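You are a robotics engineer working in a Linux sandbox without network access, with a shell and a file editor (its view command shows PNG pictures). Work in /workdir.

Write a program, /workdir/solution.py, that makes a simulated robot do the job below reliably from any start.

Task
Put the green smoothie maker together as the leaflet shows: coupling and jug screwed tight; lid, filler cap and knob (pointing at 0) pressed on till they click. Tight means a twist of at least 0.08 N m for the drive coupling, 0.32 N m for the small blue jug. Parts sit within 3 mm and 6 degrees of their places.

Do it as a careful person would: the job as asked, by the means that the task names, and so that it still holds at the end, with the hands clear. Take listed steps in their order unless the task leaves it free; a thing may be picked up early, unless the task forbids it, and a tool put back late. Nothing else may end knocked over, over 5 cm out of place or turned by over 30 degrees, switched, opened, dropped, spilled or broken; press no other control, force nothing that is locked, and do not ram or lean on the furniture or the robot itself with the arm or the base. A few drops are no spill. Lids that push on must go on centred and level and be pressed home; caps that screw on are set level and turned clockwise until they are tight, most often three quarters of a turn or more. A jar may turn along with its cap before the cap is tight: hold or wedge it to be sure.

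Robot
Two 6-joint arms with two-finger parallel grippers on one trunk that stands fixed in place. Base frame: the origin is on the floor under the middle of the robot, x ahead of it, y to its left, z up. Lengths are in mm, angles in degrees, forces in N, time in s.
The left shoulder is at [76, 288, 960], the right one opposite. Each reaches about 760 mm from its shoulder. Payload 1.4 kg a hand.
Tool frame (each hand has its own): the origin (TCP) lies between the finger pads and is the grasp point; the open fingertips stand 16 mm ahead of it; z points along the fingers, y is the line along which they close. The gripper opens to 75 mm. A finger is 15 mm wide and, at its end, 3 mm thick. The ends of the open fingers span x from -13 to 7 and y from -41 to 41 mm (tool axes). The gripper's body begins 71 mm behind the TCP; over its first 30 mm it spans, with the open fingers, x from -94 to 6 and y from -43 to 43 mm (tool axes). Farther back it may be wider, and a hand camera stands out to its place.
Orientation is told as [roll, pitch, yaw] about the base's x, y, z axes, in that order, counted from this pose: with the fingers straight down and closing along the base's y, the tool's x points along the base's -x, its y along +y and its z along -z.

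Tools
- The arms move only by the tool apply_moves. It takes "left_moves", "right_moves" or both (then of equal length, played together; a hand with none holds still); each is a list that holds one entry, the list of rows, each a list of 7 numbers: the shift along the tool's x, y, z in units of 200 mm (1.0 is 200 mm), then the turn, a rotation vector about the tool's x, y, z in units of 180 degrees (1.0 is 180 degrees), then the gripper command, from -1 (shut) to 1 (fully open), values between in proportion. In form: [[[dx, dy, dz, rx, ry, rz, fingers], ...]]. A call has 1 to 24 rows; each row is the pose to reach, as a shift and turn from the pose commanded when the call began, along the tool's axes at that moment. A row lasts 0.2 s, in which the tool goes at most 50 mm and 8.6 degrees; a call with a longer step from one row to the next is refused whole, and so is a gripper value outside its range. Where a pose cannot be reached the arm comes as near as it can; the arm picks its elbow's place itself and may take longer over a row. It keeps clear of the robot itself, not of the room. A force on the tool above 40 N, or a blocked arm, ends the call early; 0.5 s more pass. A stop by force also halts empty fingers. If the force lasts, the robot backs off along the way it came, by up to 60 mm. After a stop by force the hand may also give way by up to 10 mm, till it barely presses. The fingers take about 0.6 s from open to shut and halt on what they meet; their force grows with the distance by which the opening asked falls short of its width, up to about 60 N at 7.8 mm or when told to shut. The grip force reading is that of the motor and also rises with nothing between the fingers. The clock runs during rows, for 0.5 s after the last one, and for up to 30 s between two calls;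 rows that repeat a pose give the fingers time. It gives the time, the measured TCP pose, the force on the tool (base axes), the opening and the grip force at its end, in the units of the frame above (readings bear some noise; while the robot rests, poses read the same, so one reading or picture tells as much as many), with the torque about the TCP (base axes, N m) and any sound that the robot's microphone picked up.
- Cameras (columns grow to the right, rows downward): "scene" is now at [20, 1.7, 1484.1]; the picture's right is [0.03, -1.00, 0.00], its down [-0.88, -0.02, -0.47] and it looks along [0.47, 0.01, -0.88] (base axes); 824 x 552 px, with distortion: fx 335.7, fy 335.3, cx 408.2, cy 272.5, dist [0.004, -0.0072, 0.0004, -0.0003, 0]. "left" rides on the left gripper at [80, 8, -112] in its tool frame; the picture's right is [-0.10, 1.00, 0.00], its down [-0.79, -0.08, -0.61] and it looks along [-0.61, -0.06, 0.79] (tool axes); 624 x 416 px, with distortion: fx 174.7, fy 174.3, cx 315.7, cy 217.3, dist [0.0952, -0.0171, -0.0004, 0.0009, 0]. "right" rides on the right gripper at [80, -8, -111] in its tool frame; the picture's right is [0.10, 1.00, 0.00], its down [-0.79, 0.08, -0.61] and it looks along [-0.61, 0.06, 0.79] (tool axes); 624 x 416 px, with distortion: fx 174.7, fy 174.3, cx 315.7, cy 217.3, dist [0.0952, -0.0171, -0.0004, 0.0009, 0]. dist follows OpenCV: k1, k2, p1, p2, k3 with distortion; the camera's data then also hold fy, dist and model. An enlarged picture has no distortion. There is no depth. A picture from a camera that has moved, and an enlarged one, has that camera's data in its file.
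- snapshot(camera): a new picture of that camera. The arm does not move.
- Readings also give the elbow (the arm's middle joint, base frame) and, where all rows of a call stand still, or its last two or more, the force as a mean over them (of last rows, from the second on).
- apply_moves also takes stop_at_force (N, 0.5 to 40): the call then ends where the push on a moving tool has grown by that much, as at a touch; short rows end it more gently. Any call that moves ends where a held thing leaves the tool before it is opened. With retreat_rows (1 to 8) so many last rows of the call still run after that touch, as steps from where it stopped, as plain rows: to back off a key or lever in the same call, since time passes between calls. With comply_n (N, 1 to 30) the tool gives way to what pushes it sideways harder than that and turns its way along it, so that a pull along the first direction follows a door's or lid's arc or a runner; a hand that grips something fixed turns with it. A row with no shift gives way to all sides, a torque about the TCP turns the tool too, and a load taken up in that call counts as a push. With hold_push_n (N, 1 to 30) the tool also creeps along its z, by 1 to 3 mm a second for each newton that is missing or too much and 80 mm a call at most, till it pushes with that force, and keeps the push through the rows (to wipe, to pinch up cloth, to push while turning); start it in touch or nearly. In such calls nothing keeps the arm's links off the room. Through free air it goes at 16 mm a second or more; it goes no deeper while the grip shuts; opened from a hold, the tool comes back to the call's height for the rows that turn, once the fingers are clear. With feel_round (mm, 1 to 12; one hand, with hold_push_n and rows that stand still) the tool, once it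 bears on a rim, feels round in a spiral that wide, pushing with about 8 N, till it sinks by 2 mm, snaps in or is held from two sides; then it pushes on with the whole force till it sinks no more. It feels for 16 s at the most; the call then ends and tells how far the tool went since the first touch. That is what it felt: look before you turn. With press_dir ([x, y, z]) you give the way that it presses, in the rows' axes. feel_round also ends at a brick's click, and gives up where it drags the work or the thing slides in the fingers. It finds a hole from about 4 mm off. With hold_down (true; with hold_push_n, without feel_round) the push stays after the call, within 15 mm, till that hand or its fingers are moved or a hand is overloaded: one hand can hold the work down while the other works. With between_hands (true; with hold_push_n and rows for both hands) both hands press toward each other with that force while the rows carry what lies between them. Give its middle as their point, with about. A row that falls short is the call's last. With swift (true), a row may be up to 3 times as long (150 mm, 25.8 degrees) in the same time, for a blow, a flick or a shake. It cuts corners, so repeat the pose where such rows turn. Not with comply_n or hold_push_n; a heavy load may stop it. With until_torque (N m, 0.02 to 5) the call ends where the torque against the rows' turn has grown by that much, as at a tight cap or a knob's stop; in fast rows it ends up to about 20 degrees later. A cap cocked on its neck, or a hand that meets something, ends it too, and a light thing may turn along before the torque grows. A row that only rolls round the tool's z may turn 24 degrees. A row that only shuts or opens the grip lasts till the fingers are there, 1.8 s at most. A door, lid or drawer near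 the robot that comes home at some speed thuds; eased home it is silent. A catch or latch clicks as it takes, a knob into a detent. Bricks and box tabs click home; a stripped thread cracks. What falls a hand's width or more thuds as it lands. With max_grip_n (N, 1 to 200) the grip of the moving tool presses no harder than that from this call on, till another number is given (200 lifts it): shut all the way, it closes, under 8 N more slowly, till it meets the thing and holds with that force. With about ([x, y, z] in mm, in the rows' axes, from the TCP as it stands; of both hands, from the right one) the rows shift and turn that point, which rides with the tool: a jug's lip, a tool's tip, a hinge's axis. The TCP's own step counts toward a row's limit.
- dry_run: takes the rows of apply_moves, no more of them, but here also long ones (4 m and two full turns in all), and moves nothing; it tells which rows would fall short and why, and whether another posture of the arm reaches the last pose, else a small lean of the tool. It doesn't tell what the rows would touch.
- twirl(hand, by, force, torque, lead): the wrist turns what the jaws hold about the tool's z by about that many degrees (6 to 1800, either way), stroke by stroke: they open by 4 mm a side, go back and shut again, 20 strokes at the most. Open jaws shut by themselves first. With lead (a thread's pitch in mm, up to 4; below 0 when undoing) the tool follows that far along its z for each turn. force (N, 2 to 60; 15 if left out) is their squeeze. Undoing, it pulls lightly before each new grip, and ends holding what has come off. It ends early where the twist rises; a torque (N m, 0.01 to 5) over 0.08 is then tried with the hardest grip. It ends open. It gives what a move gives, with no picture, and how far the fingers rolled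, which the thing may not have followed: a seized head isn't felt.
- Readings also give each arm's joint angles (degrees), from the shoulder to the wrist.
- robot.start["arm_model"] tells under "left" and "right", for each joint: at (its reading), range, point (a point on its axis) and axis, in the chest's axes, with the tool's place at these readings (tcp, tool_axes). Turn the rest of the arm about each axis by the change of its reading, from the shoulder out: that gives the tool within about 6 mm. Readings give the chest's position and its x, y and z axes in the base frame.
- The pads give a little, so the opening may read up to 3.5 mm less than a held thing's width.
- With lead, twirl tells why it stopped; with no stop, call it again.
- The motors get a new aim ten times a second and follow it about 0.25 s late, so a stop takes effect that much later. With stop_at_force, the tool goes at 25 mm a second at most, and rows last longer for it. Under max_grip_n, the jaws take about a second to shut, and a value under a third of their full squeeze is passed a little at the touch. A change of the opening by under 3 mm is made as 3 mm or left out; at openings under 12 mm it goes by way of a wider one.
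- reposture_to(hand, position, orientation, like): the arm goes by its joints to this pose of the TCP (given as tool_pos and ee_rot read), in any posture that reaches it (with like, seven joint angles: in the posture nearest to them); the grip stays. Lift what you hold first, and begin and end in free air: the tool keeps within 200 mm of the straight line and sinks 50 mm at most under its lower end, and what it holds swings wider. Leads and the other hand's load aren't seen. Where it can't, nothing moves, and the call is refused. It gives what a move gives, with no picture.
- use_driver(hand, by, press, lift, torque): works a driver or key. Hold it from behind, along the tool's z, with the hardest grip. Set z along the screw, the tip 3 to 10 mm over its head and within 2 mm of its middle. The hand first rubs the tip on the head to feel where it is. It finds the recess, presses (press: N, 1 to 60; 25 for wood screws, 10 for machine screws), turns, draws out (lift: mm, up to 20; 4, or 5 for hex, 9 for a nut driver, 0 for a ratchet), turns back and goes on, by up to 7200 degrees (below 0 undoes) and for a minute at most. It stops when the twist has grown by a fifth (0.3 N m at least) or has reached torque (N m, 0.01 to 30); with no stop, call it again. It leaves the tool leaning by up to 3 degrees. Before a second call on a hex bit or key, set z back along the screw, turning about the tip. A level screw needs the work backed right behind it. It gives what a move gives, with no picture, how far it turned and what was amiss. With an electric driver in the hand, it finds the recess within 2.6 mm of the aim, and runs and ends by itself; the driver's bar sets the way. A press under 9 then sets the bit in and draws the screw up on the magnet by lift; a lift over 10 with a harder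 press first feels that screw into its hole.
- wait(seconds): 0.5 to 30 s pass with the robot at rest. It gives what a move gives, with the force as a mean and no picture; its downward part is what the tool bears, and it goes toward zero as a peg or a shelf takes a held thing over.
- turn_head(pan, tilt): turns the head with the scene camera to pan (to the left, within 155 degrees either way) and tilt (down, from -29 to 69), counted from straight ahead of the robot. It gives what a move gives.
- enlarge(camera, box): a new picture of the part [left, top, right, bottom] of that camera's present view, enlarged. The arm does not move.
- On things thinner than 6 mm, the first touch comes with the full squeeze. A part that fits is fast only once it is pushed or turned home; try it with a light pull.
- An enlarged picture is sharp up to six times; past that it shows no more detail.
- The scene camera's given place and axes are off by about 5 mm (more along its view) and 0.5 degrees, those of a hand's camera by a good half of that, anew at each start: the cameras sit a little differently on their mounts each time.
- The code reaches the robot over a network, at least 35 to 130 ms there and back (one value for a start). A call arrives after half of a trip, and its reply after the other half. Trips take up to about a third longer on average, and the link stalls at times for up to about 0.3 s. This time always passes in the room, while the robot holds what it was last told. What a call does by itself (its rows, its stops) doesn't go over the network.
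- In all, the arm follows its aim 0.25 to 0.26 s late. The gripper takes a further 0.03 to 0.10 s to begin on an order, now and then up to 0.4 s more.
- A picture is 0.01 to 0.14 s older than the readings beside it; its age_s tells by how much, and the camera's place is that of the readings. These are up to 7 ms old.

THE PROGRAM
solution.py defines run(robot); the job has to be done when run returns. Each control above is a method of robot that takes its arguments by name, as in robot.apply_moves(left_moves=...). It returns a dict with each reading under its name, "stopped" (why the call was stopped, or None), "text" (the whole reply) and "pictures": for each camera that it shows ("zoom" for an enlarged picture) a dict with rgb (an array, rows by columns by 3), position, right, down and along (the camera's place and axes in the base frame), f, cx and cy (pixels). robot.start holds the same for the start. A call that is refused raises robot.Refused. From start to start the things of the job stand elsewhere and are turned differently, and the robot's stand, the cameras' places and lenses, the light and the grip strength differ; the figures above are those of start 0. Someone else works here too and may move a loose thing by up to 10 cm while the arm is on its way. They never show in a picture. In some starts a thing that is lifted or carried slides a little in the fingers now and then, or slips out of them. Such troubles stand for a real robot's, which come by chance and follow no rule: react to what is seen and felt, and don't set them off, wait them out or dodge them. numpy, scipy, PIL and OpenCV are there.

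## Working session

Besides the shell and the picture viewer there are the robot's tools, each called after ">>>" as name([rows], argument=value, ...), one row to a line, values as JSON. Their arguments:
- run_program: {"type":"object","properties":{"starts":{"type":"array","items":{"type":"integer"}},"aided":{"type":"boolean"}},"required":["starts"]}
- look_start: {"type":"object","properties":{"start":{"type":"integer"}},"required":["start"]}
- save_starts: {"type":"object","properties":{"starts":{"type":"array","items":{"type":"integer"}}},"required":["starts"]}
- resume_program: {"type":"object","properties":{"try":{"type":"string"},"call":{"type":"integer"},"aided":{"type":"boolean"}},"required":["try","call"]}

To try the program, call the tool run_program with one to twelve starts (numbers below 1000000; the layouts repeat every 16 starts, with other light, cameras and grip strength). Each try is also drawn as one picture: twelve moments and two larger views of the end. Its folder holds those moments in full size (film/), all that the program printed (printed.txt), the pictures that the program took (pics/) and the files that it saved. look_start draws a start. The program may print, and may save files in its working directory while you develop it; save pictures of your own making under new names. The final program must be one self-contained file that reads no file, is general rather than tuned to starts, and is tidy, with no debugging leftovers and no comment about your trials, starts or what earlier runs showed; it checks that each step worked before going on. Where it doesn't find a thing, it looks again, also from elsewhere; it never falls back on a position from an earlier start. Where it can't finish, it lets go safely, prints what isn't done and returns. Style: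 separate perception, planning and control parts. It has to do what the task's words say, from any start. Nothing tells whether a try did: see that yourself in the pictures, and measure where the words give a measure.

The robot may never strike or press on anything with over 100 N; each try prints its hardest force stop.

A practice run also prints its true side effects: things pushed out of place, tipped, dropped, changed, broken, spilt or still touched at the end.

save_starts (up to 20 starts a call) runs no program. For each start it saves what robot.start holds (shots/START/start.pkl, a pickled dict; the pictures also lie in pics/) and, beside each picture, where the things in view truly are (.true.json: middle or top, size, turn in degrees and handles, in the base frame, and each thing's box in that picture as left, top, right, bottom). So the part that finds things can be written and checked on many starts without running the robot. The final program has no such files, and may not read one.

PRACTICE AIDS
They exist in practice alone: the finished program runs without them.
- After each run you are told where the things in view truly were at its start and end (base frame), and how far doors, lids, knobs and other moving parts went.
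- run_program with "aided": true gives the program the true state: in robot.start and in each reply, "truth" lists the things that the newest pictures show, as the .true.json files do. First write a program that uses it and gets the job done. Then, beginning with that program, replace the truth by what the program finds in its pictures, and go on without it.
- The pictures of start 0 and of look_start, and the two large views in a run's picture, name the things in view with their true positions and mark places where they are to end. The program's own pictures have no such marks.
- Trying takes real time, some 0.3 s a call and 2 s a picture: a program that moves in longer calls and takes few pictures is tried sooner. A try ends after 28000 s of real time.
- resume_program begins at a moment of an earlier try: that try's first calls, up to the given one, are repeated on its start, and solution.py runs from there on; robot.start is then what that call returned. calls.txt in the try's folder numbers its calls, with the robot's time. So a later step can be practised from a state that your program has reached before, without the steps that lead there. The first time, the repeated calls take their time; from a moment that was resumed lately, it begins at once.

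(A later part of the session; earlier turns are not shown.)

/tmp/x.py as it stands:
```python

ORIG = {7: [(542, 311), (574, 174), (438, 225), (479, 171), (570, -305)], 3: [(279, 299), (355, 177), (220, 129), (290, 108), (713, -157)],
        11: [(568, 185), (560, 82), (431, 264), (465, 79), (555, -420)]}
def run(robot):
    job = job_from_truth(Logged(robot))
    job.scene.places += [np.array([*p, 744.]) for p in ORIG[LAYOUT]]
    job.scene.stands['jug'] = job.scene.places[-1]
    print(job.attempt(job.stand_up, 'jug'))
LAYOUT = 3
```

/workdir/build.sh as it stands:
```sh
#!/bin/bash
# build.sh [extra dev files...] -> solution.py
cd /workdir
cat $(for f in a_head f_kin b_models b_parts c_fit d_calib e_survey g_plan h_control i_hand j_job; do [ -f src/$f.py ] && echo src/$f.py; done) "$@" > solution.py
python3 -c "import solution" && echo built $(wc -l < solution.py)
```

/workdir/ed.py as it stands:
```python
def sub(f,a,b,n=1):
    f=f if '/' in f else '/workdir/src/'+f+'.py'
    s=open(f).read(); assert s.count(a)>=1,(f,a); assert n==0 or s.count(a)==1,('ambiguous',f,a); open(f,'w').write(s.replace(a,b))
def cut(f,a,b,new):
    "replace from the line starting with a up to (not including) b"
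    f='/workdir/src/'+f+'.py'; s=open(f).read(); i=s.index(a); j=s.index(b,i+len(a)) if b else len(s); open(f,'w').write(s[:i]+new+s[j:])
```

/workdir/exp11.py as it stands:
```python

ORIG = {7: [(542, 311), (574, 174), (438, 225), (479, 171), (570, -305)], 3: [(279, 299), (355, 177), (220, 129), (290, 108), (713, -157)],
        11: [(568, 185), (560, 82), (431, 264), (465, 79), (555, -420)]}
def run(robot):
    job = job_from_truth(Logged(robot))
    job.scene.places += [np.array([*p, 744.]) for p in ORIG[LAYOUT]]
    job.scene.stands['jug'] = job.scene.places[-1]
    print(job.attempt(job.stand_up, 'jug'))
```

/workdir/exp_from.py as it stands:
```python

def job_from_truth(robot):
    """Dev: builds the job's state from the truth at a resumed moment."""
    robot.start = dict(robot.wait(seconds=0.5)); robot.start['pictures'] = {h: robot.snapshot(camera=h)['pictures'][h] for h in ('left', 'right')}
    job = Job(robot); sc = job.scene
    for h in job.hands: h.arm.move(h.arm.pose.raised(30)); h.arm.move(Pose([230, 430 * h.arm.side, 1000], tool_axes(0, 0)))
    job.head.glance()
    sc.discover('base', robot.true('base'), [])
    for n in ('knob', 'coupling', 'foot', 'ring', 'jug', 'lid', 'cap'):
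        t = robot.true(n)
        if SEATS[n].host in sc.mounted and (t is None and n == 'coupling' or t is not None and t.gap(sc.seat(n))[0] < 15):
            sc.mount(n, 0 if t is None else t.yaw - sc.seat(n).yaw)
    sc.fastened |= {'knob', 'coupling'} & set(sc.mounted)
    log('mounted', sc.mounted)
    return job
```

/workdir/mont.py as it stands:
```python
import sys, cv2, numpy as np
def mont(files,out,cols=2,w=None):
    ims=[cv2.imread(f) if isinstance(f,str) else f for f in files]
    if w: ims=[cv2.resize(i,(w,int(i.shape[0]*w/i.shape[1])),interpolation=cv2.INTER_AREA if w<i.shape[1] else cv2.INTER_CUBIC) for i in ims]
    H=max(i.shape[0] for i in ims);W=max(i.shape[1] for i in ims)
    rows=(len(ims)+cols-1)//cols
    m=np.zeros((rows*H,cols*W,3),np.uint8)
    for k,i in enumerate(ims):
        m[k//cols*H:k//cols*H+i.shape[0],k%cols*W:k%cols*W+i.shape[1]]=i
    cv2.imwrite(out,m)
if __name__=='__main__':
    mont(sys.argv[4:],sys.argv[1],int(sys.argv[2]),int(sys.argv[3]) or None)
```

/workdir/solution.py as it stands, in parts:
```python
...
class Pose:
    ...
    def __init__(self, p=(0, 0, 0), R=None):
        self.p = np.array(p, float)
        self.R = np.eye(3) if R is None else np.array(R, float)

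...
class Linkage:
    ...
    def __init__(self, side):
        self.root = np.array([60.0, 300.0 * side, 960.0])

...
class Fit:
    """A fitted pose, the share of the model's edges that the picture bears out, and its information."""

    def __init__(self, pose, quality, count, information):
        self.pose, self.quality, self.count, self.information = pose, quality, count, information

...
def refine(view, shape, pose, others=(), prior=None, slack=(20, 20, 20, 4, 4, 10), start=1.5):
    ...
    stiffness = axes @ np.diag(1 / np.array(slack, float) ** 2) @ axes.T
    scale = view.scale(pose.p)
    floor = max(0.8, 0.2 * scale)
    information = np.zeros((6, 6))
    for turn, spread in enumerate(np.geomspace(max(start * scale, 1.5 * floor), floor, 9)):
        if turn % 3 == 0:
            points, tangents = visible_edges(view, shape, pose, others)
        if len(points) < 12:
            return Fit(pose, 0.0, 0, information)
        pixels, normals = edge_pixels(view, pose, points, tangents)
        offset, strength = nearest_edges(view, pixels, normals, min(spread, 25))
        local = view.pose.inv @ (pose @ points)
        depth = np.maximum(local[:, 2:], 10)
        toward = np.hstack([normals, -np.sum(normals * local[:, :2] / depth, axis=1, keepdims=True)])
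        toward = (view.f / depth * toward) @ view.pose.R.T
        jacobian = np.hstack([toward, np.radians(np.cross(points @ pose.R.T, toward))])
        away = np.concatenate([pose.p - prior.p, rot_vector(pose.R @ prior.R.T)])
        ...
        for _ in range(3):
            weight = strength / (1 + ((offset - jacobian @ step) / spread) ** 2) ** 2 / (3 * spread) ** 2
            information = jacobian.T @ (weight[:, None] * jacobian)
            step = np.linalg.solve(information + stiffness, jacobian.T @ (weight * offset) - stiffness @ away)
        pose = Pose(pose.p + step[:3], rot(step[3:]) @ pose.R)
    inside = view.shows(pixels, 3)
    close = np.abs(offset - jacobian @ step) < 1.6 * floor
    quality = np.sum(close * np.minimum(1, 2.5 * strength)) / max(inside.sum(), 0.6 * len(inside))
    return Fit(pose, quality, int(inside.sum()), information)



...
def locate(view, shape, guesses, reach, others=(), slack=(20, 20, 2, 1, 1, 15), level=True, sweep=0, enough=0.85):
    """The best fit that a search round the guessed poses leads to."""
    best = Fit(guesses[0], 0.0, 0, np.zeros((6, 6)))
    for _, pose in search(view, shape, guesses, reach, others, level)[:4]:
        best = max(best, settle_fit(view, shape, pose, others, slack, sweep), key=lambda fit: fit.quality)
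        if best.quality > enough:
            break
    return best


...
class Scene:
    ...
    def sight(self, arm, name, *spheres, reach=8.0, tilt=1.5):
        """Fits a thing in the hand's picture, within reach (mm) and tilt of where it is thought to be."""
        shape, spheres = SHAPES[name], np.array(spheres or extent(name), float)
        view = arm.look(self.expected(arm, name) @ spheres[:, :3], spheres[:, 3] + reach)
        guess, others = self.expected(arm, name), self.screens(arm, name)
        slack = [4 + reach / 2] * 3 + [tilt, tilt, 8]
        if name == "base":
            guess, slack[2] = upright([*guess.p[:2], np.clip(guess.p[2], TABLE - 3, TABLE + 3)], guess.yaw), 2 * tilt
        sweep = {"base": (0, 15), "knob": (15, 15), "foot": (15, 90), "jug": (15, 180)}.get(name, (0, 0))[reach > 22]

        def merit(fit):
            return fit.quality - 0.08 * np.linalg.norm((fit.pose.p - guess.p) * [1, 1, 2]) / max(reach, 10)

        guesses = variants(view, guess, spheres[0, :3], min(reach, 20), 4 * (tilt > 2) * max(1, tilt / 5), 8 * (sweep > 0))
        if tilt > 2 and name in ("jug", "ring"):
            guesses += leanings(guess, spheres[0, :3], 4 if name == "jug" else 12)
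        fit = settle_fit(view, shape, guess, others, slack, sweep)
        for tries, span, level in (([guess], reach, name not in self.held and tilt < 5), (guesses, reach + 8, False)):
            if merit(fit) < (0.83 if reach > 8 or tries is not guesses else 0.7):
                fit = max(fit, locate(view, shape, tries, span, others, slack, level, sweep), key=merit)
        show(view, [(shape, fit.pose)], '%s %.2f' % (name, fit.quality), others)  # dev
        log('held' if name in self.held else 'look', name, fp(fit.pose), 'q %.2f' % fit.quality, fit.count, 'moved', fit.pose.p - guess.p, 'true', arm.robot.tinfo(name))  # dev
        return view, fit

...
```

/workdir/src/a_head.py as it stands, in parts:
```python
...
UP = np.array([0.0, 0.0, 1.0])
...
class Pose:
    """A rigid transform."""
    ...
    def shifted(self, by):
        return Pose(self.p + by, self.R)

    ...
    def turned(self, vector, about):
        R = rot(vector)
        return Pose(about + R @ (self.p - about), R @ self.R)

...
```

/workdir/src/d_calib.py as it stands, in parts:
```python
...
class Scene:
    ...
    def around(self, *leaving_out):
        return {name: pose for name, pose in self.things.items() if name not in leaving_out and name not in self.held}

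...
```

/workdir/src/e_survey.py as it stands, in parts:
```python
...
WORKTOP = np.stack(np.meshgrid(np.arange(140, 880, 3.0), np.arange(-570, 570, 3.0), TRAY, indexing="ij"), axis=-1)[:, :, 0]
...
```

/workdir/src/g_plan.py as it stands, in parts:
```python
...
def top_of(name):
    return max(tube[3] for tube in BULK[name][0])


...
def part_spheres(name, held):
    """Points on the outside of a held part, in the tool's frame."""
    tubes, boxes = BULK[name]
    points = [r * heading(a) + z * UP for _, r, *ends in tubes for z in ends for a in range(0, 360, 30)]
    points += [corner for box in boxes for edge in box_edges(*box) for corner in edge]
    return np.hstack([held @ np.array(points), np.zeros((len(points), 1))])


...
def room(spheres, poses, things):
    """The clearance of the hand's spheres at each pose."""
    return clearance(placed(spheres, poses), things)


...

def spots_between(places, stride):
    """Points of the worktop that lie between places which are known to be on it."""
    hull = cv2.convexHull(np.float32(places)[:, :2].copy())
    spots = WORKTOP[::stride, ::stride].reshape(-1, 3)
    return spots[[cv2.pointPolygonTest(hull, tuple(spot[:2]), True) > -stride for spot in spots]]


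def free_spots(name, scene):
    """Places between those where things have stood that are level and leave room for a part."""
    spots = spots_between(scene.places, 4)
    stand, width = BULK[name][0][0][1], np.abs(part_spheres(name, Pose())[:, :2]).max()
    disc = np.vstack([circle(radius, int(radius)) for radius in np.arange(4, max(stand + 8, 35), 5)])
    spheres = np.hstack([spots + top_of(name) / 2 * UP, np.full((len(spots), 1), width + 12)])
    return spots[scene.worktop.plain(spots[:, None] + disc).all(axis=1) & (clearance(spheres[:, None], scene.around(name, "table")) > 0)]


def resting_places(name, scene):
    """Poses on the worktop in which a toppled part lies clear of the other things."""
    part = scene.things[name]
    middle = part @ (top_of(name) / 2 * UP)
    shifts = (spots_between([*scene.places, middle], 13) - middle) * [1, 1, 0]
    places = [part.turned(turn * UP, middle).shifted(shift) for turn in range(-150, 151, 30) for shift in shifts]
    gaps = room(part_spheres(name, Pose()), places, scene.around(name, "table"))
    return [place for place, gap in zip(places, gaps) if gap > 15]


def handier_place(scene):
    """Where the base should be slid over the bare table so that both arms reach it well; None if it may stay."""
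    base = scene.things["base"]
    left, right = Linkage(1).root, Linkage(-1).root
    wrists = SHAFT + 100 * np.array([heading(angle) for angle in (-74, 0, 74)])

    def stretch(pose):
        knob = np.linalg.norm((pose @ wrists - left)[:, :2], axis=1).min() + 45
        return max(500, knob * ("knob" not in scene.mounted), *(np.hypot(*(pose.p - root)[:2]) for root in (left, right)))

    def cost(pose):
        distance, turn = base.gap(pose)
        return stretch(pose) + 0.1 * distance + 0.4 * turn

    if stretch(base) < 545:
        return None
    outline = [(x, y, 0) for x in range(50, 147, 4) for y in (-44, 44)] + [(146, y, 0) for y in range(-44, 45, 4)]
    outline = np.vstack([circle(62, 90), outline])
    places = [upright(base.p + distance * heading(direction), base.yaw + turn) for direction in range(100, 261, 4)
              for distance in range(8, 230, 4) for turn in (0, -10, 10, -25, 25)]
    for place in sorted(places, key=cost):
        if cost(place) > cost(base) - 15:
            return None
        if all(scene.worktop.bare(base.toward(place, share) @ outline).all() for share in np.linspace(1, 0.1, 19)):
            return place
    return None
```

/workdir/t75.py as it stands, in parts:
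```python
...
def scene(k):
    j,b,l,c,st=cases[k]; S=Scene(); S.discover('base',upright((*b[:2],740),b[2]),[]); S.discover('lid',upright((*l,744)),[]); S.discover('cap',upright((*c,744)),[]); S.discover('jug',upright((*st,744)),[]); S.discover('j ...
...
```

View /workdir/runs/047_start179/film.png

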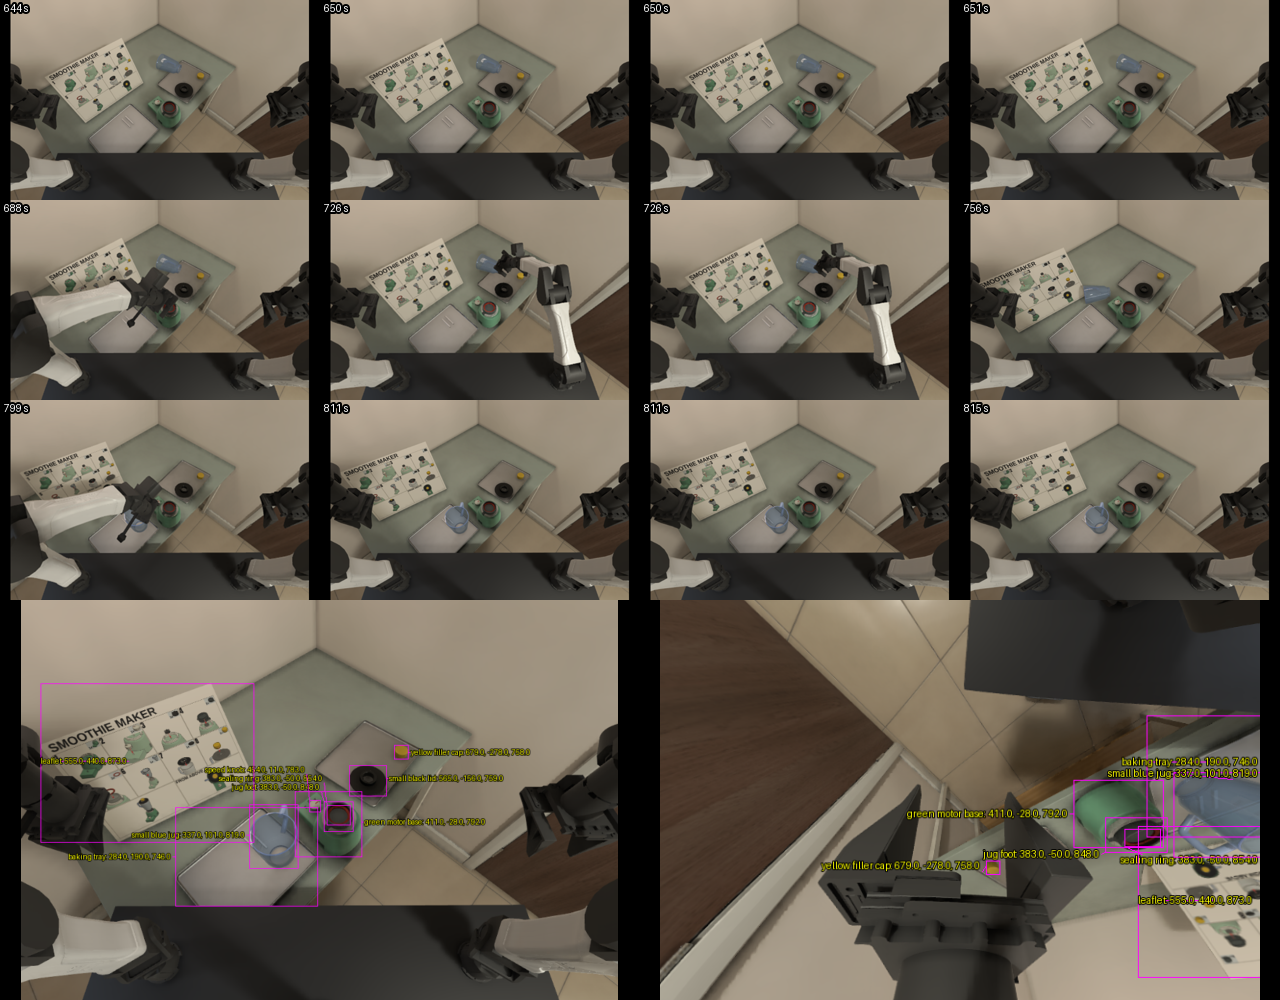

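```bash
cd /workdir && grep -v "^  #" runs/047_start179/log.txt | cut -c1-170 | grep -v "^find\|^cal" | head -60; grep -h "truly" runs/046_start179/*.txt | grep -o "leaflet[^;]*" | head; ls runs/046_start179 runs/036_start179
```

```text
mounted ['base', 'knob', 'coupling', 'foot', 'ring']
look base [376.8 -51.2 734.2] yaw 39.1 tilt 3.2 q 0.87 223 moved [-11.3   5.9  -5.8] true base [384.6 -51.8 740. ] yaw 42.0 tilt 0
look base [386.5 -48.3 739.9] yaw 40.9 tilt 0.8 q 0.91 268 moved [-0.3 -0.4 -0.1] true base [384.6 -51.8 740. ] yaw 42.0 tilt 0
look base [386.6 -48.4 739.2] yaw 41.2 tilt 0.7 q 0.87 356 moved [ 0.1  0.9 -0.8] true base [384.6 -51.8 740. ] yaw 42.0 tilt 0
look base [387.6 -48.5 741.1] yaw 41.1 tilt 0.7 q 0.91 349 moved [1.3 1.4 1.1] true base [384.6 -51.8 740. ] yaw 42.0 tilt 0
look base [386.5 -48.8 741.7] yaw 41.3 tilt 0.3 q 0.90 237 moved [0.3 0.5 1.7] true base [384.6 -51.8 740. ] yaw 42.0 tilt 0
look base [383.8 -47.8 735.5] yaw 40.2 tilt 1.1 q 0.95 425 moved [-2.4  1.9 -4.5] true base [384.6 -51.8 740. ] yaw 42.0 tilt 0
look base [380.4 -54.6 739.8] yaw 40.4 tilt 0.5 q 0.95 432 moved [-3.3 -0.7 -0.2] true base [384.6 -51.8 740. ] yaw 42.0 tilt 0
look base [386.2 -53.2 740.5] yaw 41.8 tilt 0.1 q 0.93 363 moved [ 0.4 -0.7  0.5] true base [384.6 -51.8 740. ] yaw 42.0 tilt 0
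look base [385.7 -54.1 739.4] yaw 41.6 tilt 0.2 q 0.94 364 moved [ 0.  -0.9 -0.6] true base [384.6 -51.8 740. ] yaw 42.0 tilt 0
look base [386.7 -54.6 741.1] yaw 42.1 tilt 0.4 q 0.96 265 moved [ 1.2 -1.   1.1] true base [384.6 -51.8 740. ] yaw 42.0 tilt 0
plan turn 0.30464557233704426 (np.int64(75), np.int64(-40), 0) [488.1 105.3 793.3] yaw 63.0 tilt 91.7 118.82336157840679
plan turn 0.30464557233704426 (np.int64(75), np.int64(-40), 0) [488.1 105.3 793.3] yaw 63.0 tilt 91.7 118.82336157840679
look jug [ 705.  -135.2  805.4] yaw 1.3 tilt 93.6 q 0.62 734 moved [-8.1  6.1 12.2] true jug [737.2 -70.  694. ] yaw -34.0 tilt 93
plan turn 0.9626767491122104 (np.int64(80), np.int64(-40), 0) [526.8  66.3 805.4] yaw 61.3 tilt 93.6 118.59946951392831
look jug [ 704.4 -134.6  804.8] yaw 1.2 tilt 93.7 q 0.66 731 moved [-0.6  0.6 -0.6] true jug [737.2 -70.  694. ] yaw -34.0 tilt 93
look jug [ 703.  -135.2  801.3] yaw 1.5 tilt 92.5 q 0.60 713 moved [-1.4 -0.5 -3.6] true jug [737.2 -70.  694. ] yaw -34.0 tilt 93
reach jug [-0.9  0.2  0.8]
look jug [ 701.4 -135.5  805.7] yaw -2.2 tilt 98.4 q 0.59 618 moved [-1.7 -0.3  4.4] true jug [737.4 -68.7 695. ] yaw -35.0 tilt 92
held jug [ 699.1 -137.7  823.6] yaw 0.8 tilt 99.5 q 0.62 612 moved [ 1.  -1.8  1.2] true jug [732.6 -69.4 707. ] yaw -36.0 tilt 93
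plan stop jug [320. 102. 744.] 3.1146170386254424 (np.int64(20), np.int64(20), -1) -55
plan stop jug [332. 234. 744.] 3.114568331890487 (np.int64(20), np.int64(20), -1) -35
plan stop jug [296. 186. 744.] 3.1146050037039417 (np.int64(20), np.int64(20), -1) -45
plan stop jug [ 713. -157.  744.] -inf (np.int64(-180), np.int64(-45), -1) -180
plan stop jug [296. 258. 744.] 3.1145980523108703 (np.int64(20), np.int64(20), -1) -30
plan stop jug [320. 102. 744.] 3.1146170386254424 (np.int64(20), np.int64(20), -1) -55
plan stop jug [332. 234. 744.] 3.114568331890487 (np.int64(20), np.int64(20), -1) -35
plan stop jug [296. 186. 744.] 3.1146050037039417 (np.int64(20), np.int64(20), -1) -45
plan stop jug [ 713. -157.  744.] -inf (np.int64(-180), np.int64(-45), -1) -180
plan stop jug [296. 258. 744.] 3.1145980523108703 (np.int64(20), np.int64(20), -1) -30
look jug [534.7  58.2 777. ] yaw 43.3 tilt 81.8 q 0.75 558 moved [-2.   4.5 -4.8] true jug [516.6 130.4 682. ] yaw 18.0 tilt 82
look jug [535.5  58.4 777.5] yaw 42.5 tilt 81.8 q 0.71 548 moved [0.8 0.2 0.5] true jug [516.6 130.4 682. ] yaw 18.0 tilt 82
reach jug [0.  1.  3.4]
look jug [534.1  59.6 776.8] yaw 38.3 tilt 80.2 q 0.68 524 moved [-1.3  1.2 -0.6] true jug [517.4 132.7 684. ] yaw 17.0 tilt 80
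held jug [533.3  59.7 800.9] yaw 38.9 tilt 80.2 q 0.75 526 moved [-0.6  0.1 -0.1] true jug [516.6 132.4 707. ] yaw 18.0 tilt 80
runs/036_start179:
calls.txt
dbg
film
film.png
log.txt
pics
printed.txt
solution.py

runs/046_start179:
calls.txt
dbg
film
film.png
log.txt
pics
printed.txt
solution.py
```

```bash
cd /workdir && python3 - <<'E'
from ed import *
cut('g_plan','def spots_between(','def free_spots(','''def among(places, points):
    """Which points lie between places that are known to be on the worktop, or nearly so."""
    hull = cv2.convexHull(np.float32(places)[:, :2].copy())
    return np.array([cv2.pointPolygonTest(hull, tuple(point[:2]), True) > -4 for point in points])


''')
sub('g_plan','''    spots = spots_between(scene.places, 4)
''','''    spots = WORKTOP[::4, ::4].reshape(-1, 3)
    spots = spots[among(scene.places, spots)]
''')
cut('g_plan','def resting_places(','def handier_place(','''def resting_places(name, scene):
    """Poses in which a toppled part lies clear of the other things, with both ends between places where things have stood."""
    part, spots = scene.things[name], WORKTOP[::13, ::13].reshape(-1, 3)
    known = [*scene.places, part.p, part @ (top_of(name) * UP)]
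    shifts = (spots[among(known, spots)] - part.p) * [1, 1, 0]
    places = [part.turned(turn * UP, part.p).shifted(shift) for turn in range(-150, 151, 30) for shift in shifts]
    clear = room(part_spheres(name, Pose()), places, scene.around(name, "table")) > 15
    return list(np.array(places)[clear & among(known, [place @ (top_of(name) * UP) for place in places])])


''')
E
(cat exp11.py; echo "LAYOUT = 3") > /tmp/x.py; ./build.sh harness.py exp_from.py /tmp/x.py
```

```text
built 2439
```

>>> resume_program(try="036_start179", call=642, aided=true)

```text
start 179: the program ran to its end; ended at 822 s after 99 calls; force stops 0; side effects: none; picture: runs/048_start179/film.png
truly, at the start (base frame, mm): green motor base middle [411.0, -28.0, 792.0], turned 132.0 degrees; jug foot middle [279.0, 299.0, 760.0], turned 128.0 degrees; sealing ring middle [355.0, 177.0, 754.0], turned -43.0 degrees; speed knob middle [220.0, 129.0, 753.0], turned -93.0 degrees; drive coupling middle [290.0, 108.0, 750.0], turned -43.0 degrees; small blue jug middle [730.0, -171.0, 819.0], turned 140.0 degrees; small black lid middle [569.0, -155.0, 759.0], turned -40.0 degrees; yellow filler cap middle [679.0, -278.0, 758.0], turned -40.0 degrees; baking tray middle [284.0, 190.0, 746.0], turned -43.0 degrees; leaflet middle [562.0, 325.0, 873.0], turned -47.0 degrees
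truly, at the end (base frame, mm): green motor base middle [411.0, -28.0, 792.0], turned 132.0 degrees; jug foot middle [383.0, -50.0, 848.0], turned 133.0 degrees; sealing ring middle [383.0, -50.0, 854.0], turned -125.0 degrees; speed knob middle [454.0, 11.0, 783.0], turned 133.0 degrees; small blue jug middle [334.0, 96.0, 819.0], turned 156.0 degrees; small black lid middle [564.0, -156.0, 759.0], turned -41.0 degrees; yellow filler cap middle [678.0, -278.0, 758.0], turned -40.0 degrees; baking tray middle [284.0, 190.0, 746.0], turned -43.0 degrees; leaflet middle [582.0, 337.0, 873.0], turned -52.0 degrees
True
```

```bash
cd /workdir && grep -v "^  #" runs/048_start179/log.txt | cut -c1-170 | grep  "plan turn\|jug" | head -14; python3 mont.py /tmp/m.png 3 420 runs/048_start179/film/*0[5-9]* runs/048_start179/film/*10* ; ls runs/048_start179/film
```

```text
find jug [719. -63.] [ 713.1 -141.3  793.3] yaw 3.0 tilt 91.7 q 0.68 true jug [737.2 -70.  694. ] yaw -34.0 tilt 93
plan turn 0.61050005741667 (np.int64(105), np.int64(-50), 0) [608.  -24.  793.3] yaw 63.0 tilt 91.7 118.82250670261229
plan turn 0.61050005741667 (np.int64(105), np.int64(-50), 0) [608.  -24.  793.3] yaw 63.0 tilt 91.7 118.82250670261229
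look jug [ 706.4 -130.   804.4] yaw 2.6 tilt 92.3 q 0.52 712 moved [-6.7 11.2 11.1] true jug [737.2 -70.  694. ] yaw -34.0 tilt 93
plan turn 0.6486822085017653 (np.int64(65), np.int64(-20), 0) [452.   93.  804.4] yaw 62.6 tilt 92.3 117.38991487535515
look jug [ 702.4 -133.2  803.9] yaw 1.5 tilt 93.1 q 0.70 728 moved [-4.1 -3.2 -0.5] true jug [737.2 -70.  694. ] yaw -34.0 tilt 93
look jug [ 702.3 -134.   804.2] yaw 0.7 tilt 93.2 q 0.69 715 moved [-0.1 -0.8  0.3] true jug [737.2 -70.  694. ] yaw -34.0 tilt 93
reach jug [-0.1 -0.5  1.6]
look jug [ 701.7 -133.3  805. ] yaw 1.4 tilt 93.1 q 0.71 678 moved [-0.6  0.6  0.8] true jug [737.4 -69.7 694. ] yaw -35.0 tilt 93
held jug [ 700.1 -133.1  824.9] yaw 1.1 tilt 93.6 q 0.71 678 moved [0.1 0.4 0.2] true jug [734.4 -69.7 709. ] yaw -35.0 tilt 94
find jug [452.3  96.9] [462.5  83.6 786. ] yaw 61.7 tilt 85.5 q 0.89 true jug [424.  153.9 688. ] yaw 28.0 tilt 85
plan stop jug [320. 102. 744.] 3.065310571326882 (np.int64(50), np.int64(15), -1) -85
plan stop jug [296. 186. 744.] 3.0652987475298357 (np.int64(50), np.int64(15), -1) -75
plan stop jug [320. 222. 744.] 3.065308578618014 (np.int64(50), np.int64(15), -1) -65
00_644s.png
01_650s.png
02_650s.png
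03_651s.png
04_688s.png
05_728s.png
06_728s.png
07_761s.png
08_803s.png
09_818s.png
10_818s.png
11_822s.png
```

View /workdir/runs/048_start179/film.png

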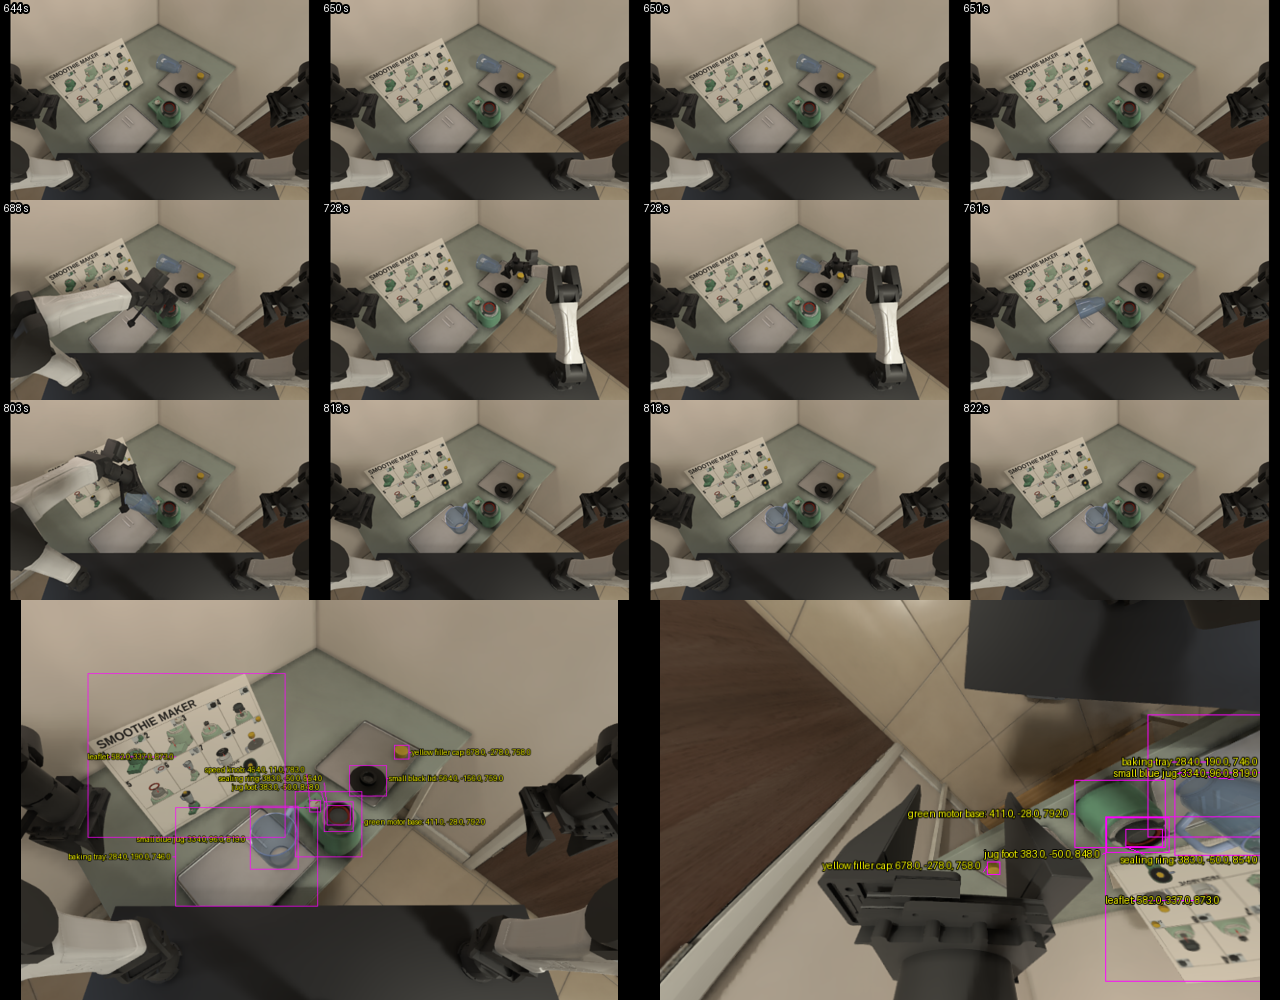

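```bash
cd /workdir && python3 - <<'E'
from ed import *
sub('c_fit','''    def __init__(self, pose, quality, count, information):
        self.pose, self.quality, self.count, self.information = pose, quality, count, information''','''    def __init__(self, pose, quality, information):
        self.pose, self.quality, self.information = pose, quality, information''')
sub('c_fit','Fit(pose, 0.0, 0, information)','Fit(pose, 0.0, information)')
sub('c_fit','Fit(pose, quality, int(inside.sum()), information)','Fit(pose, quality, information)')
sub('d_calib','Fit(guesses[0], 0.0, 0, np.zeros((6, 6)))','Fit(guesses[0], 0.0, np.zeros((6, 6)))')
sub('d_calib',"fit.quality, fit.count, 'moved'","fit.quality, 'moved'")
E
grep -n "Fit(" src/*.py; python3 strip.py && python3 -c "import solution" && rm -rf src_v10 && cp -r src src_v10 && cp solution.py final_v10.py
```

```text
src/c_fit.py:207:            return Fit(pose, 0.0, information)
src/c_fit.py:225:    return Fit(pose, quality, information)
src/d_calib.py:15:    best = Fit(guesses[0], 0.0, np.zeros((6, 6)))
attributes never read set()
constants never used []
lines 2330 longest 148
```

>>> run_program(starts=[220,221,222,223,224,225,226,227,228,229,230,231])

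```text
start 220: the program ran to its end; ended at 953 s after 884 calls; force stops 0; side effects: none; picture: runs/049_start220/film.png
truly, at the start (base frame, mm): green motor base middle [524.0, 15.0, 792.0], turned -92.0 degrees; jug foot middle [542.0, 353.0, 760.0], turned -120.0 degrees; sealing ring middle [525.0, 216.0, 754.0], turned -83.0 degrees; speed knob middle [421.0, 276.0, 753.0], turned 172.0 degrees; drive coupling middle [431.0, 204.0, 750.0], turned -83.0 degrees; small blue jug middle [561.0, -284.0, 819.0], turned 98.0 degrees; small black lid middle [453.0, -163.0, 759.0], turned -82.0 degrees; yellow filler cap middle [451.0, -328.0, 758.0], turned -82.0 degrees; baking tray middle [478.0, 270.0, 746.0], turned -83.0 degrees; baking tray middle [509.0, -234.0, 746.0], turned -82.0 degrees
truly, at the end (base frame, mm): green motor base middle [423.0, 0.0, 792.0], turned -99.0 degrees; jug foot middle [458.0, -5.0, 848.0], turned -99.0 degrees; sealing ring middle [457.0, -4.0, 854.0], turned -115.0 degrees; speed knob middle [365.0, 9.0, 783.0], turned -97.0 degrees; drive coupling middle [458.0, -5.0, 838.0], turned -95.0 degrees; small blue jug middle [470.0, 14.0, 931.0], turned -123.0 degrees; small black lid middle [458.0, -5.0, 1011.0], turned -68.0 degrees; yellow filler cap middle [458.0, -5.0, 1032.0], turned -42.0 degrees; baking tray middle [478.0, 270.0, 746.0], turned -83.0 degrees; baking tray middle [509.0, -234.0, 746.0], turned -82.0 degrees
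knob: the knob is not where it was
knob: the knob does not go in
coupling: the fingers have missed the coupling
The smoothie maker is put together.

start 221: the program ran to its end; ended at 813 s after 738 calls; force stops 0; side effects: none; picture: runs/049_start221/film.png
truly, at the start (base frame, mm): green motor base middle [584.0, 47.0, 792.0], turned -86.0 degrees; jug foot middle [568.0, 349.0, 760.0], turned -73.0 degrees; sealing ring middle [562.0, 229.0, 754.0], turned -93.0 degrees; speed knob middle [432.0, 347.0, 753.0], turned 133.0 degrees; drive coupling middle [467.0, 234.0, 750.0], turned -93.0 degrees; small blue jug middle [609.0, -277.0, 819.0], turned 86.0 degrees; small black lid middle [528.0, -137.0, 759.0], turned -94.0 degrees; yellow filler cap middle [493.0, -298.0, 758.0], turned -94.0 degrees; baking tray middle [568.0, -217.0, 746.0], turned -94.0 degrees; baking tray middle [525.0, 291.0, 746.0], turned -93.0 degrees
truly, at the end (base frame, mm): green motor base middle [475.0, 13.0, 792.0], turned -89.0 degrees; jug foot middle [511.0, 15.0, 848.0], turned -89.0 degrees; sealing ring middle [511.0, 15.0, 854.0], turned -118.0 degrees; speed knob middle [417.0, 12.0, 783.0], turned -88.0 degrees; drive coupling middle [511.0, 13.0, 838.0], turned -103.0 degrees; small blue jug middle [531.0, 23.0, 931.0], turned -157.0 degrees; small black lid middle [511.0, 15.0, 1011.0], turned -79.0 degrees; yellow filler cap middle [511.0, 15.0, 1032.0], turned -59.0 degrees; baking tray middle [525.0, 291.0, 746.0], turned -93.0 degrees
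coupling: the fingers do not get down to the coupling
The smoothie maker is put together.

start 222: the program ran to its end; ended at 814 s after 732 calls; force stops 0; side effects: none; picture: runs/049_start222/film.png
truly, at the start (base frame, mm): green motor base middle [514.0, 22.0, 792.0], turned -86.0 degrees; jug foot middle [422.0, 321.0, 760.0], turned 85.0 degrees; sealing ring middle [513.0, 228.0, 754.0], turned -86.0 degrees; speed knob middle [637.0, 252.0, 749.0], turned 167.0 degrees; drive coupling middle [418.0, 222.0, 750.0], turned -86.0 degrees; small blue jug middle [553.0, -298.0, 819.0], turned 105.0 degrees; small black lid middle [431.0, -191.0, 759.0], turned -75.0 degrees; yellow filler cap middle [449.0, -355.0, 758.0], turned -75.0 degrees; baking tray middle [469.0, 286.0, 746.0], turned -86.0 degrees; baking tray middle [495.0, -255.0, 746.0], turned -75.0 degrees
truly, at the end (base frame, mm): green motor base middle [425.0, -3.0, 792.0], turned -93.0 degrees; jug foot middle [460.0, -6.0, 848.0], turned 87.0 degrees; sealing ring middle [459.0, -6.0, 854.0], turned -123.0 degrees; speed knob middle [366.0, 0.0, 783.0], turned -93.0 degrees; drive coupling middle [460.0, -5.0, 838.0], turned -98.0 degrees; small blue jug middle [474.0, 10.0, 931.0], turned -132.0 degrees; small black lid middle [460.0, -6.0, 1011.0], turned -37.0 degrees; yellow filler cap middle [460.0, -6.0, 1032.0], turned -30.0 degrees; baking tray middle [469.0, 285.0, 746.0], turned -86.0 degrees; baking tray middle [495.0, -255.0, 746.0], turned -75.0 degrees
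The smoothie maker is put together.

start 223: the program ran to its end; ended at 691 s after 644 calls; force stops 0; side effects: none; picture: runs/049_start223/film.png
truly, at the start (base frame, mm): green motor base middle [418.0, -31.0, 792.0], turned -59.0 degrees; jug foot middle [290.0, 300.0, 760.0], turned 148.0 degrees; sealing ring middle [352.0, 182.0, 754.0], turned -45.0 degrees; speed knob middle [231.0, 175.0, 753.0], turned -96.0 degrees; drive coupling middle [285.0, 115.0, 750.0], turned -45.0 degrees; small blue jug middle [765.0, -201.0, 819.0], turned 116.0 degrees; small black lid middle [625.0, -121.0, 759.0], turned -64.0 degrees; yellow filler cap middle [675.0, -278.0, 758.0], turned -64.0 degrees; baking tray middle [281.0, 197.0, 746.0], turned -45.0 degrees; leaflet middle [525.0, 404.0, 873.0], turned -45.0 degrees
truly, at the end (base frame, mm): green motor base middle [417.0, -30.0, 792.0], turned -61.0 degrees; jug foot middle [448.0, -14.0, 848.0], turned 120.0 degrees; sealing ring middle [447.0, -13.0, 854.0], turned -109.0 degrees; speed knob middle [366.0, -59.0, 783.0], turned -60.0 degrees; drive coupling middle [448.0, -13.0, 838.0], turned -52.0 degrees; small blue jug middle [765.0, -201.0, 819.0], turned 116.0 degrees; small black lid middle [625.0, -121.0, 759.0], turned -64.0 degrees; yellow filler cap middle [675.0, -278.0, 758.0], turned -64.0 degrees; leaflet middle [525.0, 404.0, 873.0], turned -45.0 degrees; baking tray middle [282.0, 196.0, 746.0], turned -45.0 degrees
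jug: the fingers do not get down to the jug
jug: the jug is not where it was
jug: the jug and its seat are not both within reach
jug: the jug and its seat are not both within reach
jug: the jug and its seat are not both within reach
jug: the jug and its seat are not both within reach
jug: the jug and its seat are not both within reach
jug: the jug and its seat are not both within reach
Not done: jug, lid, cap

start 224: the program ran to its end; ended at 409 s after 494 calls; force stops 0; side effects: none; picture: runs/049_start224/film.png
truly, at the start (base frame, mm): green motor base middle [425.0, -21.0, 792.0], turned -56.0 degrees; jug foot middle [306.0, 281.0, 760.0], turned 83.0 degrees; sealing ring middle [352.0, 182.0, 754.0], turned -45.0 degrees; speed knob middle [183.0, 162.0, 753.0], turned -115.0 degrees; drive coupling middle [285.0, 115.0, 750.0], turned -45.0 degrees; small blue jug middle [730.0, -208.0, 819.0], turned 144.0 degrees; small black lid middle [569.0, -201.0, 759.0], turned -36.0 degrees; yellow filler cap middle [685.0, -318.0, 758.0], turned -36.0 degrees; baking tray middle [282.0, 197.0, 746.0], turned -45.0 degrees; leaflet middle [632.0, 345.0, 873.0], turned -34.0 degrees
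truly, at the end (base frame, mm): green motor base middle [425.0, -21.0, 792.0], turned -56.0 degrees; jug foot middle [306.0, 281.0, 760.0], turned 83.0 degrees; sealing ring middle [352.0, 182.0, 754.0], turned -45.0 degrees; speed knob middle [183.0, 162.0, 753.0], turned -115.0 degrees; drive coupling middle [285.0, 115.0, 750.0], turned -44.0 degrees; small blue jug middle [730.0, -208.0, 819.0], turned 144.0 degrees; small black lid middle [569.0, -201.0, 759.0], turned -36.0 degrees; yellow filler cap middle [685.0, -318.0, 758.0], turned -36.0 degrees; baking tray middle [281.0, 196.0, 746.0], turned -45.0 degrees; leaflet middle [632.0, 345.0, 873.0], turned -34.0 degrees
knob: the fingers do not get down to the knob
knob: the knob and its seat are not both within reach
knob: the knob is not where it was
knob: the knob is not where it was
knob: the knob is not where it was
knob: the knob is not where it was
knob: the knob is not where it was
knob: the knob is not where it was
Not done: knob, coupling, foot, ring, jug, lid, cap

start 225: the program ran to its end; ended at 848 s after 736 calls; force stops 0; side effects: none; picture: runs/049_start225/film.png
truly, at the start (base frame, mm): green motor base middle [609.0, -7.0, 792.0], turned -86.0 degrees; jug foot middle [592.0, 282.0, 760.0], turned 75.0 degrees; sealing ring middle [575.0, 179.0, 754.0], turned -87.0 degrees; speed knob middle [454.0, 260.0, 753.0], turned -32.0 degrees; drive coupling middle [480.0, 173.0, 750.0], turned -87.0 degrees; small blue jug middle [614.0, -336.0, 819.0], turned 96.0 degrees; small black lid middle [510.0, -213.0, 759.0], turned -84.0 degrees; yellow filler cap middle [503.0, -378.0, 758.0], turned -84.0 degrees; baking tray middle [563.0, -285.0, 746.0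], turned -84.0 degrees; baking tray middle [531.0, 236.0, 746.0], turned -87.0 degrees
truly, at the end (base frame, mm): green motor base middle [464.0, -13.0, 792.0], turned -36.0 degrees; jug foot middle [484.0, 17.0, 848.0], turned -37.0 degrees; sealing ring middle [484.0, 17.0, 854.0], turned -104.0 degrees; speed knob middle [429.0, -60.0, 783.0], turned -36.0 degrees; drive coupling middle [485.0, 16.0, 838.0], turned -120.0 degrees; small blue jug middle [503.0, 27.0, 931.0], turned -152.0 degrees; small black lid middle [484.0, 17.0, 1011.0], turned -60.0 degrees; yellow filler cap middle [484.0, 17.0, 1032.0], turned -39.0 degrees; baking tray middle [530.0, 241.0, 746.0], turned -87.0 degrees; baking tray middle [563.0, -285.0, 746.0], turned -84.0 degrees
knob: the seat of the knob is out of reach
foot: stopped in row 3 (left hand): the held thing left the tool
ring: the seat of the ring is out of reach
The smoothie maker is put together.

start 226: the program ran to its end; ended at 818 s after 756 calls; force stops 0; side effects: none; picture: runs/049_start226/film.png
truly, at the start (base frame, mm): green motor base middle [458.0, 6.0, 792.0], turned 139.0 degrees; jug foot middle [295.0, 265.0, 760.0], turned 131.0 degrees; sealing ring middle [351.0, 162.0, 754.0], turned -42.0 degrees; speed knob middle [210.0, 117.0, 753.0], turned -124.0 degrees; drive coupling middle [287.0, 92.0, 750.0], turned -42.0 degrees; small blue jug middle [703.0, -198.0, 819.0], turned 136.0 degrees; small black lid middle [544.0, -168.0, 759.0], turned -44.0 degrees; yellow filler cap middle [643.0, -300.0, 758.0], turned -44.0 degrees; baking tray middle [280.0, 173.0, 746.0], turned -42.0 degrees; leaflet middle [554.0, 344.0, 873.0], turned -60.0 degrees
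truly, at the end (base frame, mm): green motor base middle [458.0, 6.0, 792.0], turned 139.0 degrees; jug foot middle [436.0, -22.0, 848.0], turned 139.0 degrees; sealing ring middle [435.0, -22.0, 854.0], turned -124.0 degrees; speed knob middle [496.0, 51.0, 783.0], turned 141.0 degrees; drive coupling middle [435.0, -20.0, 838.0], turned -27.0 degrees; small blue jug middle [434.0, 0.0, 931.0], turned -86.0 degrees; small black lid middle [436.0, -22.0, 1011.0], turned -24.0 degrees; yellow filler cap middle [436.0, -22.0, 1033.0], turned -9.0 degrees; baking tray middle [280.0, 173.0, 746.0], turned -42.0 degrees; leaflet middle [554.0, 344.0, 873.0], turned -60.0 degrees
The smoothie maker is put together.

start 227: the program ran to its end; ended at 813 s after 727 calls; force stops 0; side effects: none; picture: runs/049_start227/film.png
truly, at the start (base frame, mm): green motor base middle [411.0, -28.0, 792.0], turned 132.0 degrees; jug foot middle [279.0, 299.0, 760.0], turned 128.0 degrees; sealing ring middle [355.0, 177.0, 754.0], turned -43.0 degrees; speed knob middle [220.0, 129.0, 753.0], turned -93.0 degrees; drive coupling middle [290.0, 108.0, 750.0], turned -43.0 degrees; small blue jug middle [730.0, -171.0, 819.0], turned 140.0 degrees; small black lid middle [569.0, -155.0, 759.0], turned -40.0 degrees; yellow filler cap middle [679.0, -278.0, 758.0], turned -40.0 degrees; baking tray middle [284.0, 190.0, 746.0], turned -43.0 degrees; leaflet middle [562.0, 325.0, 873.0], turned -47.0 degrees
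truly, at the end (base frame, mm): green motor base middle [412.0, -29.0, 792.0], turned 129.0 degrees; jug foot middle [384.0, -52.0, 848.0], turned 129.0 degrees; sealing ring middle [384.0, -51.0, 854.0], turned -118.0 degrees; speed knob middle [457.0, 8.0, 783.0], turned 130.0 degrees; drive coupling middle [384.0, -51.0, 838.0], turned -41.0 degrees; small blue jug middle [377.0, -32.0, 931.0], turned -69.0 degrees; small black lid middle [384.0, -52.0, 1011.0], turned -19.0 degrees; yellow filler cap middle [384.0, -52.0, 1032.0], turned -4.0 degrees; baking tray middle [284.0, 190.0, 746.0], turned -43.0 degrees; leaflet middle [562.0, 325.0, 873.0], turned -47.0 degrees
The smoothie maker is put together.

start 228: the program ran to its end; ended at 861 s after 799 calls; force stops 0; side effects: none; picture: runs/049_start228/film.png
truly, at the start (base frame, mm): green motor base middle [499.0, -116.0, 792.0], turned -96.0 degrees; jug foot middle [518.0, 157.0, 760.0], turned 171.0 degrees; sealing ring middle [546.0, 71.0, 754.0], turned -88.0 degrees; speed knob middle [444.0, 247.0, 753.0], turned -107.0 degrees; drive coupling middle [451.0, 67.0, 750.0], turned -88.0 degrees; small blue jug middle [601.0, -466.0, 819.0], turned 95.0 degrees; small black lid middle [499.0, -340.0, 759.0], turned -85.0 degrees; yellow filler cap middle [489.0, -505.0, 758.0], turned -85.0 degrees; baking tray middle [551.0, -414.0, 746.0], turned -85.0 degrees; baking tray middle [504.0, 129.0, 746.0], turned -88.0 degrees
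truly, at the end (base frame, mm): green motor base middle [478.0, -85.0, 792.0], turned -94.0 degrees; jug foot middle [513.0, -88.0, 848.0], turned 86.0 degrees; sealing ring middle [514.0, -88.0, 854.0], turned -115.0 degrees; speed knob middle [420.0, -81.0, 783.0], turned -93.0 degrees; drive coupling middle [514.0, -87.0, 838.0], turned -100.0 degrees; small blue jug middle [527.0, -71.0, 931.0], turned -130.0 degrees; small black lid middle [513.0, -88.0, 1011.0], turned -52.0 degrees; yellow filler cap middle [513.0, -88.0, 1032.0], turned -35.0 degrees; baking tray middle [551.0, -414.0, 746.0], turned -85.0 degrees
ring: the ring does not sit right
The smoothie maker is put together.

start 229: the program ran to its end; ended at 1300 s after 1130 calls; force stops 0; side effects: none; picture: runs/049_start229/film.png
truly, at the start (base frame, mm): green motor base middle [481.0, -99.0, 792.0], turned -88.0 degrees; jug foot middle [617.0, 226.0, 760.0], turned 60.0 degrees; sealing ring middle [578.0, 80.0, 754.0], turned -90.0 degrees; speed knob middle [512.0, 155.0, 753.0], turned 109.0 degrees; drive coupling middle [483.0, 80.0, 750.0], turned -90.0 degrees; small blue jug middle [564.0, -461.0, 819.0], turned 92.0 degrees; small black lid middle [470.0, -330.0, 759.0], turned -88.0 degrees; yellow filler cap middle [450.0, -494.0, 758.0], turned -88.0 degrees; baking tray middle [517.0, -406.0, 746.0], turned -88.0 degrees
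truly, at the end (base frame, mm): green motor base middle [480.0, -97.0, 792.0], turned -90.0 degrees; jug foot middle [515.0, -96.0, 848.0], turned 89.0 degrees; sealing ring middle [515.0, -96.0, 854.0], turned -118.0 degrees; speed knob middle [421.0, -97.0, 783.0], turned -87.0 degrees; small blue jug middle [532.0, -82.0, 931.0], turned -141.0 degrees; small black lid middle [515.0, -96.0, 1011.0], turned -40.0 degrees; yellow filler cap middle [515.0, -96.0, 1032.0], turned -38.0 degrees; baking tray middle [517.0, -406.0, 746.0], turned -88.0 degrees
knob: the knob is not where it was
knob: the fingers do not get down to the knob
coupling: the fingers do not get down to the coupling
ring: the seat of the ring is out of reach
ring: the seat of the ring is out of reach
ring: the seat of the ring is out of reach
ring: the seat of the ring is out of reach
ring: the seat of the ring is out of reach
ring: the seat of the ring is out of reach
ring: the seat of the ring is out of reach
The smoothie maker is put together.

start 230: the program ran to its end; ended at 822 s after 705 calls; force stops 0; side effects: none; picture: runs/049_start230/film.png
truly, at the start (base frame, mm): green motor base middle [512.0, -16.0, 792.0], turned -74.0 degrees; jug foot middle [569.0, 348.0, 760.0], turned 132.0 degrees; sealing ring middle [528.0, 180.0, 754.0], turned -90.0 degrees; speed knob middle [423.0, 336.0, 753.0], turned 1.0 degrees; drive coupling middle [433.0, 180.0, 750.0], turned -90.0 degrees; small blue jug middle [498.0, -355.0, 819.0], turned 90.0 degrees; small black lid middle [408.0, -221.0, 759.0], turned -90.0 degrees; yellow filler cap middle [383.0, -384.0, 758.0], turned -90.0 degrees; baking tray middle [488.0, 240.0, 746.0], turned -90.0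 degrees; baking tray middle [453.0, -299.0, 746.0], turned -90.0 degrees
truly, at the end (base frame, mm): green motor base middle [440.0, -7.0, 792.0], turned -69.0 degrees; jug foot middle [473.0, 7.0, 848.0], turned 110.0 degrees; sealing ring middle [473.0, 7.0, 854.0], turned -107.0 degrees; speed knob middle [386.0, -28.0, 783.0], turned -69.0 degrees; drive coupling middle [473.0, 6.0, 838.0], turned -100.0 degrees; small blue jug middle [490.0, 20.0, 931.0], turned -142.0 degrees; small black lid middle [473.0, 7.0, 1011.0], turned -66.0 degrees; yellow filler cap middle [473.0, 7.0, 1032.0], turned -40.0 degrees; baking tray middle [453.0, -299.0, 746.0], turned -90.0 degrees; baking tray middle [488.0, 240.0, 746.0], turned -90.0 degrees
The smoothie maker is put together.

start 231: the program ran to its end; ended at 768 s after 676 calls; force stops 0; side effects: none; picture: runs/049_start231/film.png
truly, at the start (base frame, mm): green motor base middle [528.0, -18.0, 792.0], turned -97.0 degrees; jug foot middle [542.0, 311.0, 760.0], turned 28.0 degrees; sealing ring middle [574.0, 174.0, 754.0], turned -88.0 degrees; speed knob middle [438.0, 225.0, 753.0], turned 137.0 degrees; drive coupling middle [479.0, 171.0, 750.0], turned -88.0 degrees; small blue jug middle [570.0, -326.0, 819.0], turned 91.0 degrees; small black lid middle [477.0, -194.0, 759.0], turned -89.0 degrees; yellow filler cap middle [455.0, -357.0, 758.0], turned -89.0 degrees; baking tray middle [524.0, -271.0, 746.0], turned -89.0 degrees; baking tray middle [533.0, 232.0, 746.0], turned -88.0 degrees
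truly, at the end (base frame, mm): green motor base middle [480.0, 6.0, 792.0], turned -100.0 degrees; jug foot middle [514.0, 0.0, 848.0], turned 80.0 degrees; sealing ring middle [514.0, 0.0, 854.0], turned -112.0 degrees; speed knob middle [422.0, 16.0, 783.0], turned -100.0 degrees; drive coupling middle [515.0, 0.0, 838.0], turned -93.0 degrees; small blue jug middle [533.0, 10.0, 931.0], turned -150.0 degrees; small black lid middle [514.0, 0.0, 1011.0], turned -70.0 degrees; yellow filler cap middle [514.0, 0.0, 1032.0], turned -44.0 degrees; baking tray middle [524.0, -271.0, 746.0], turned -89.0 degrees; baking tray middle [533.0, 232.0, 746.0], turned -88.0 degrees
The smoothie maker is put together.
```

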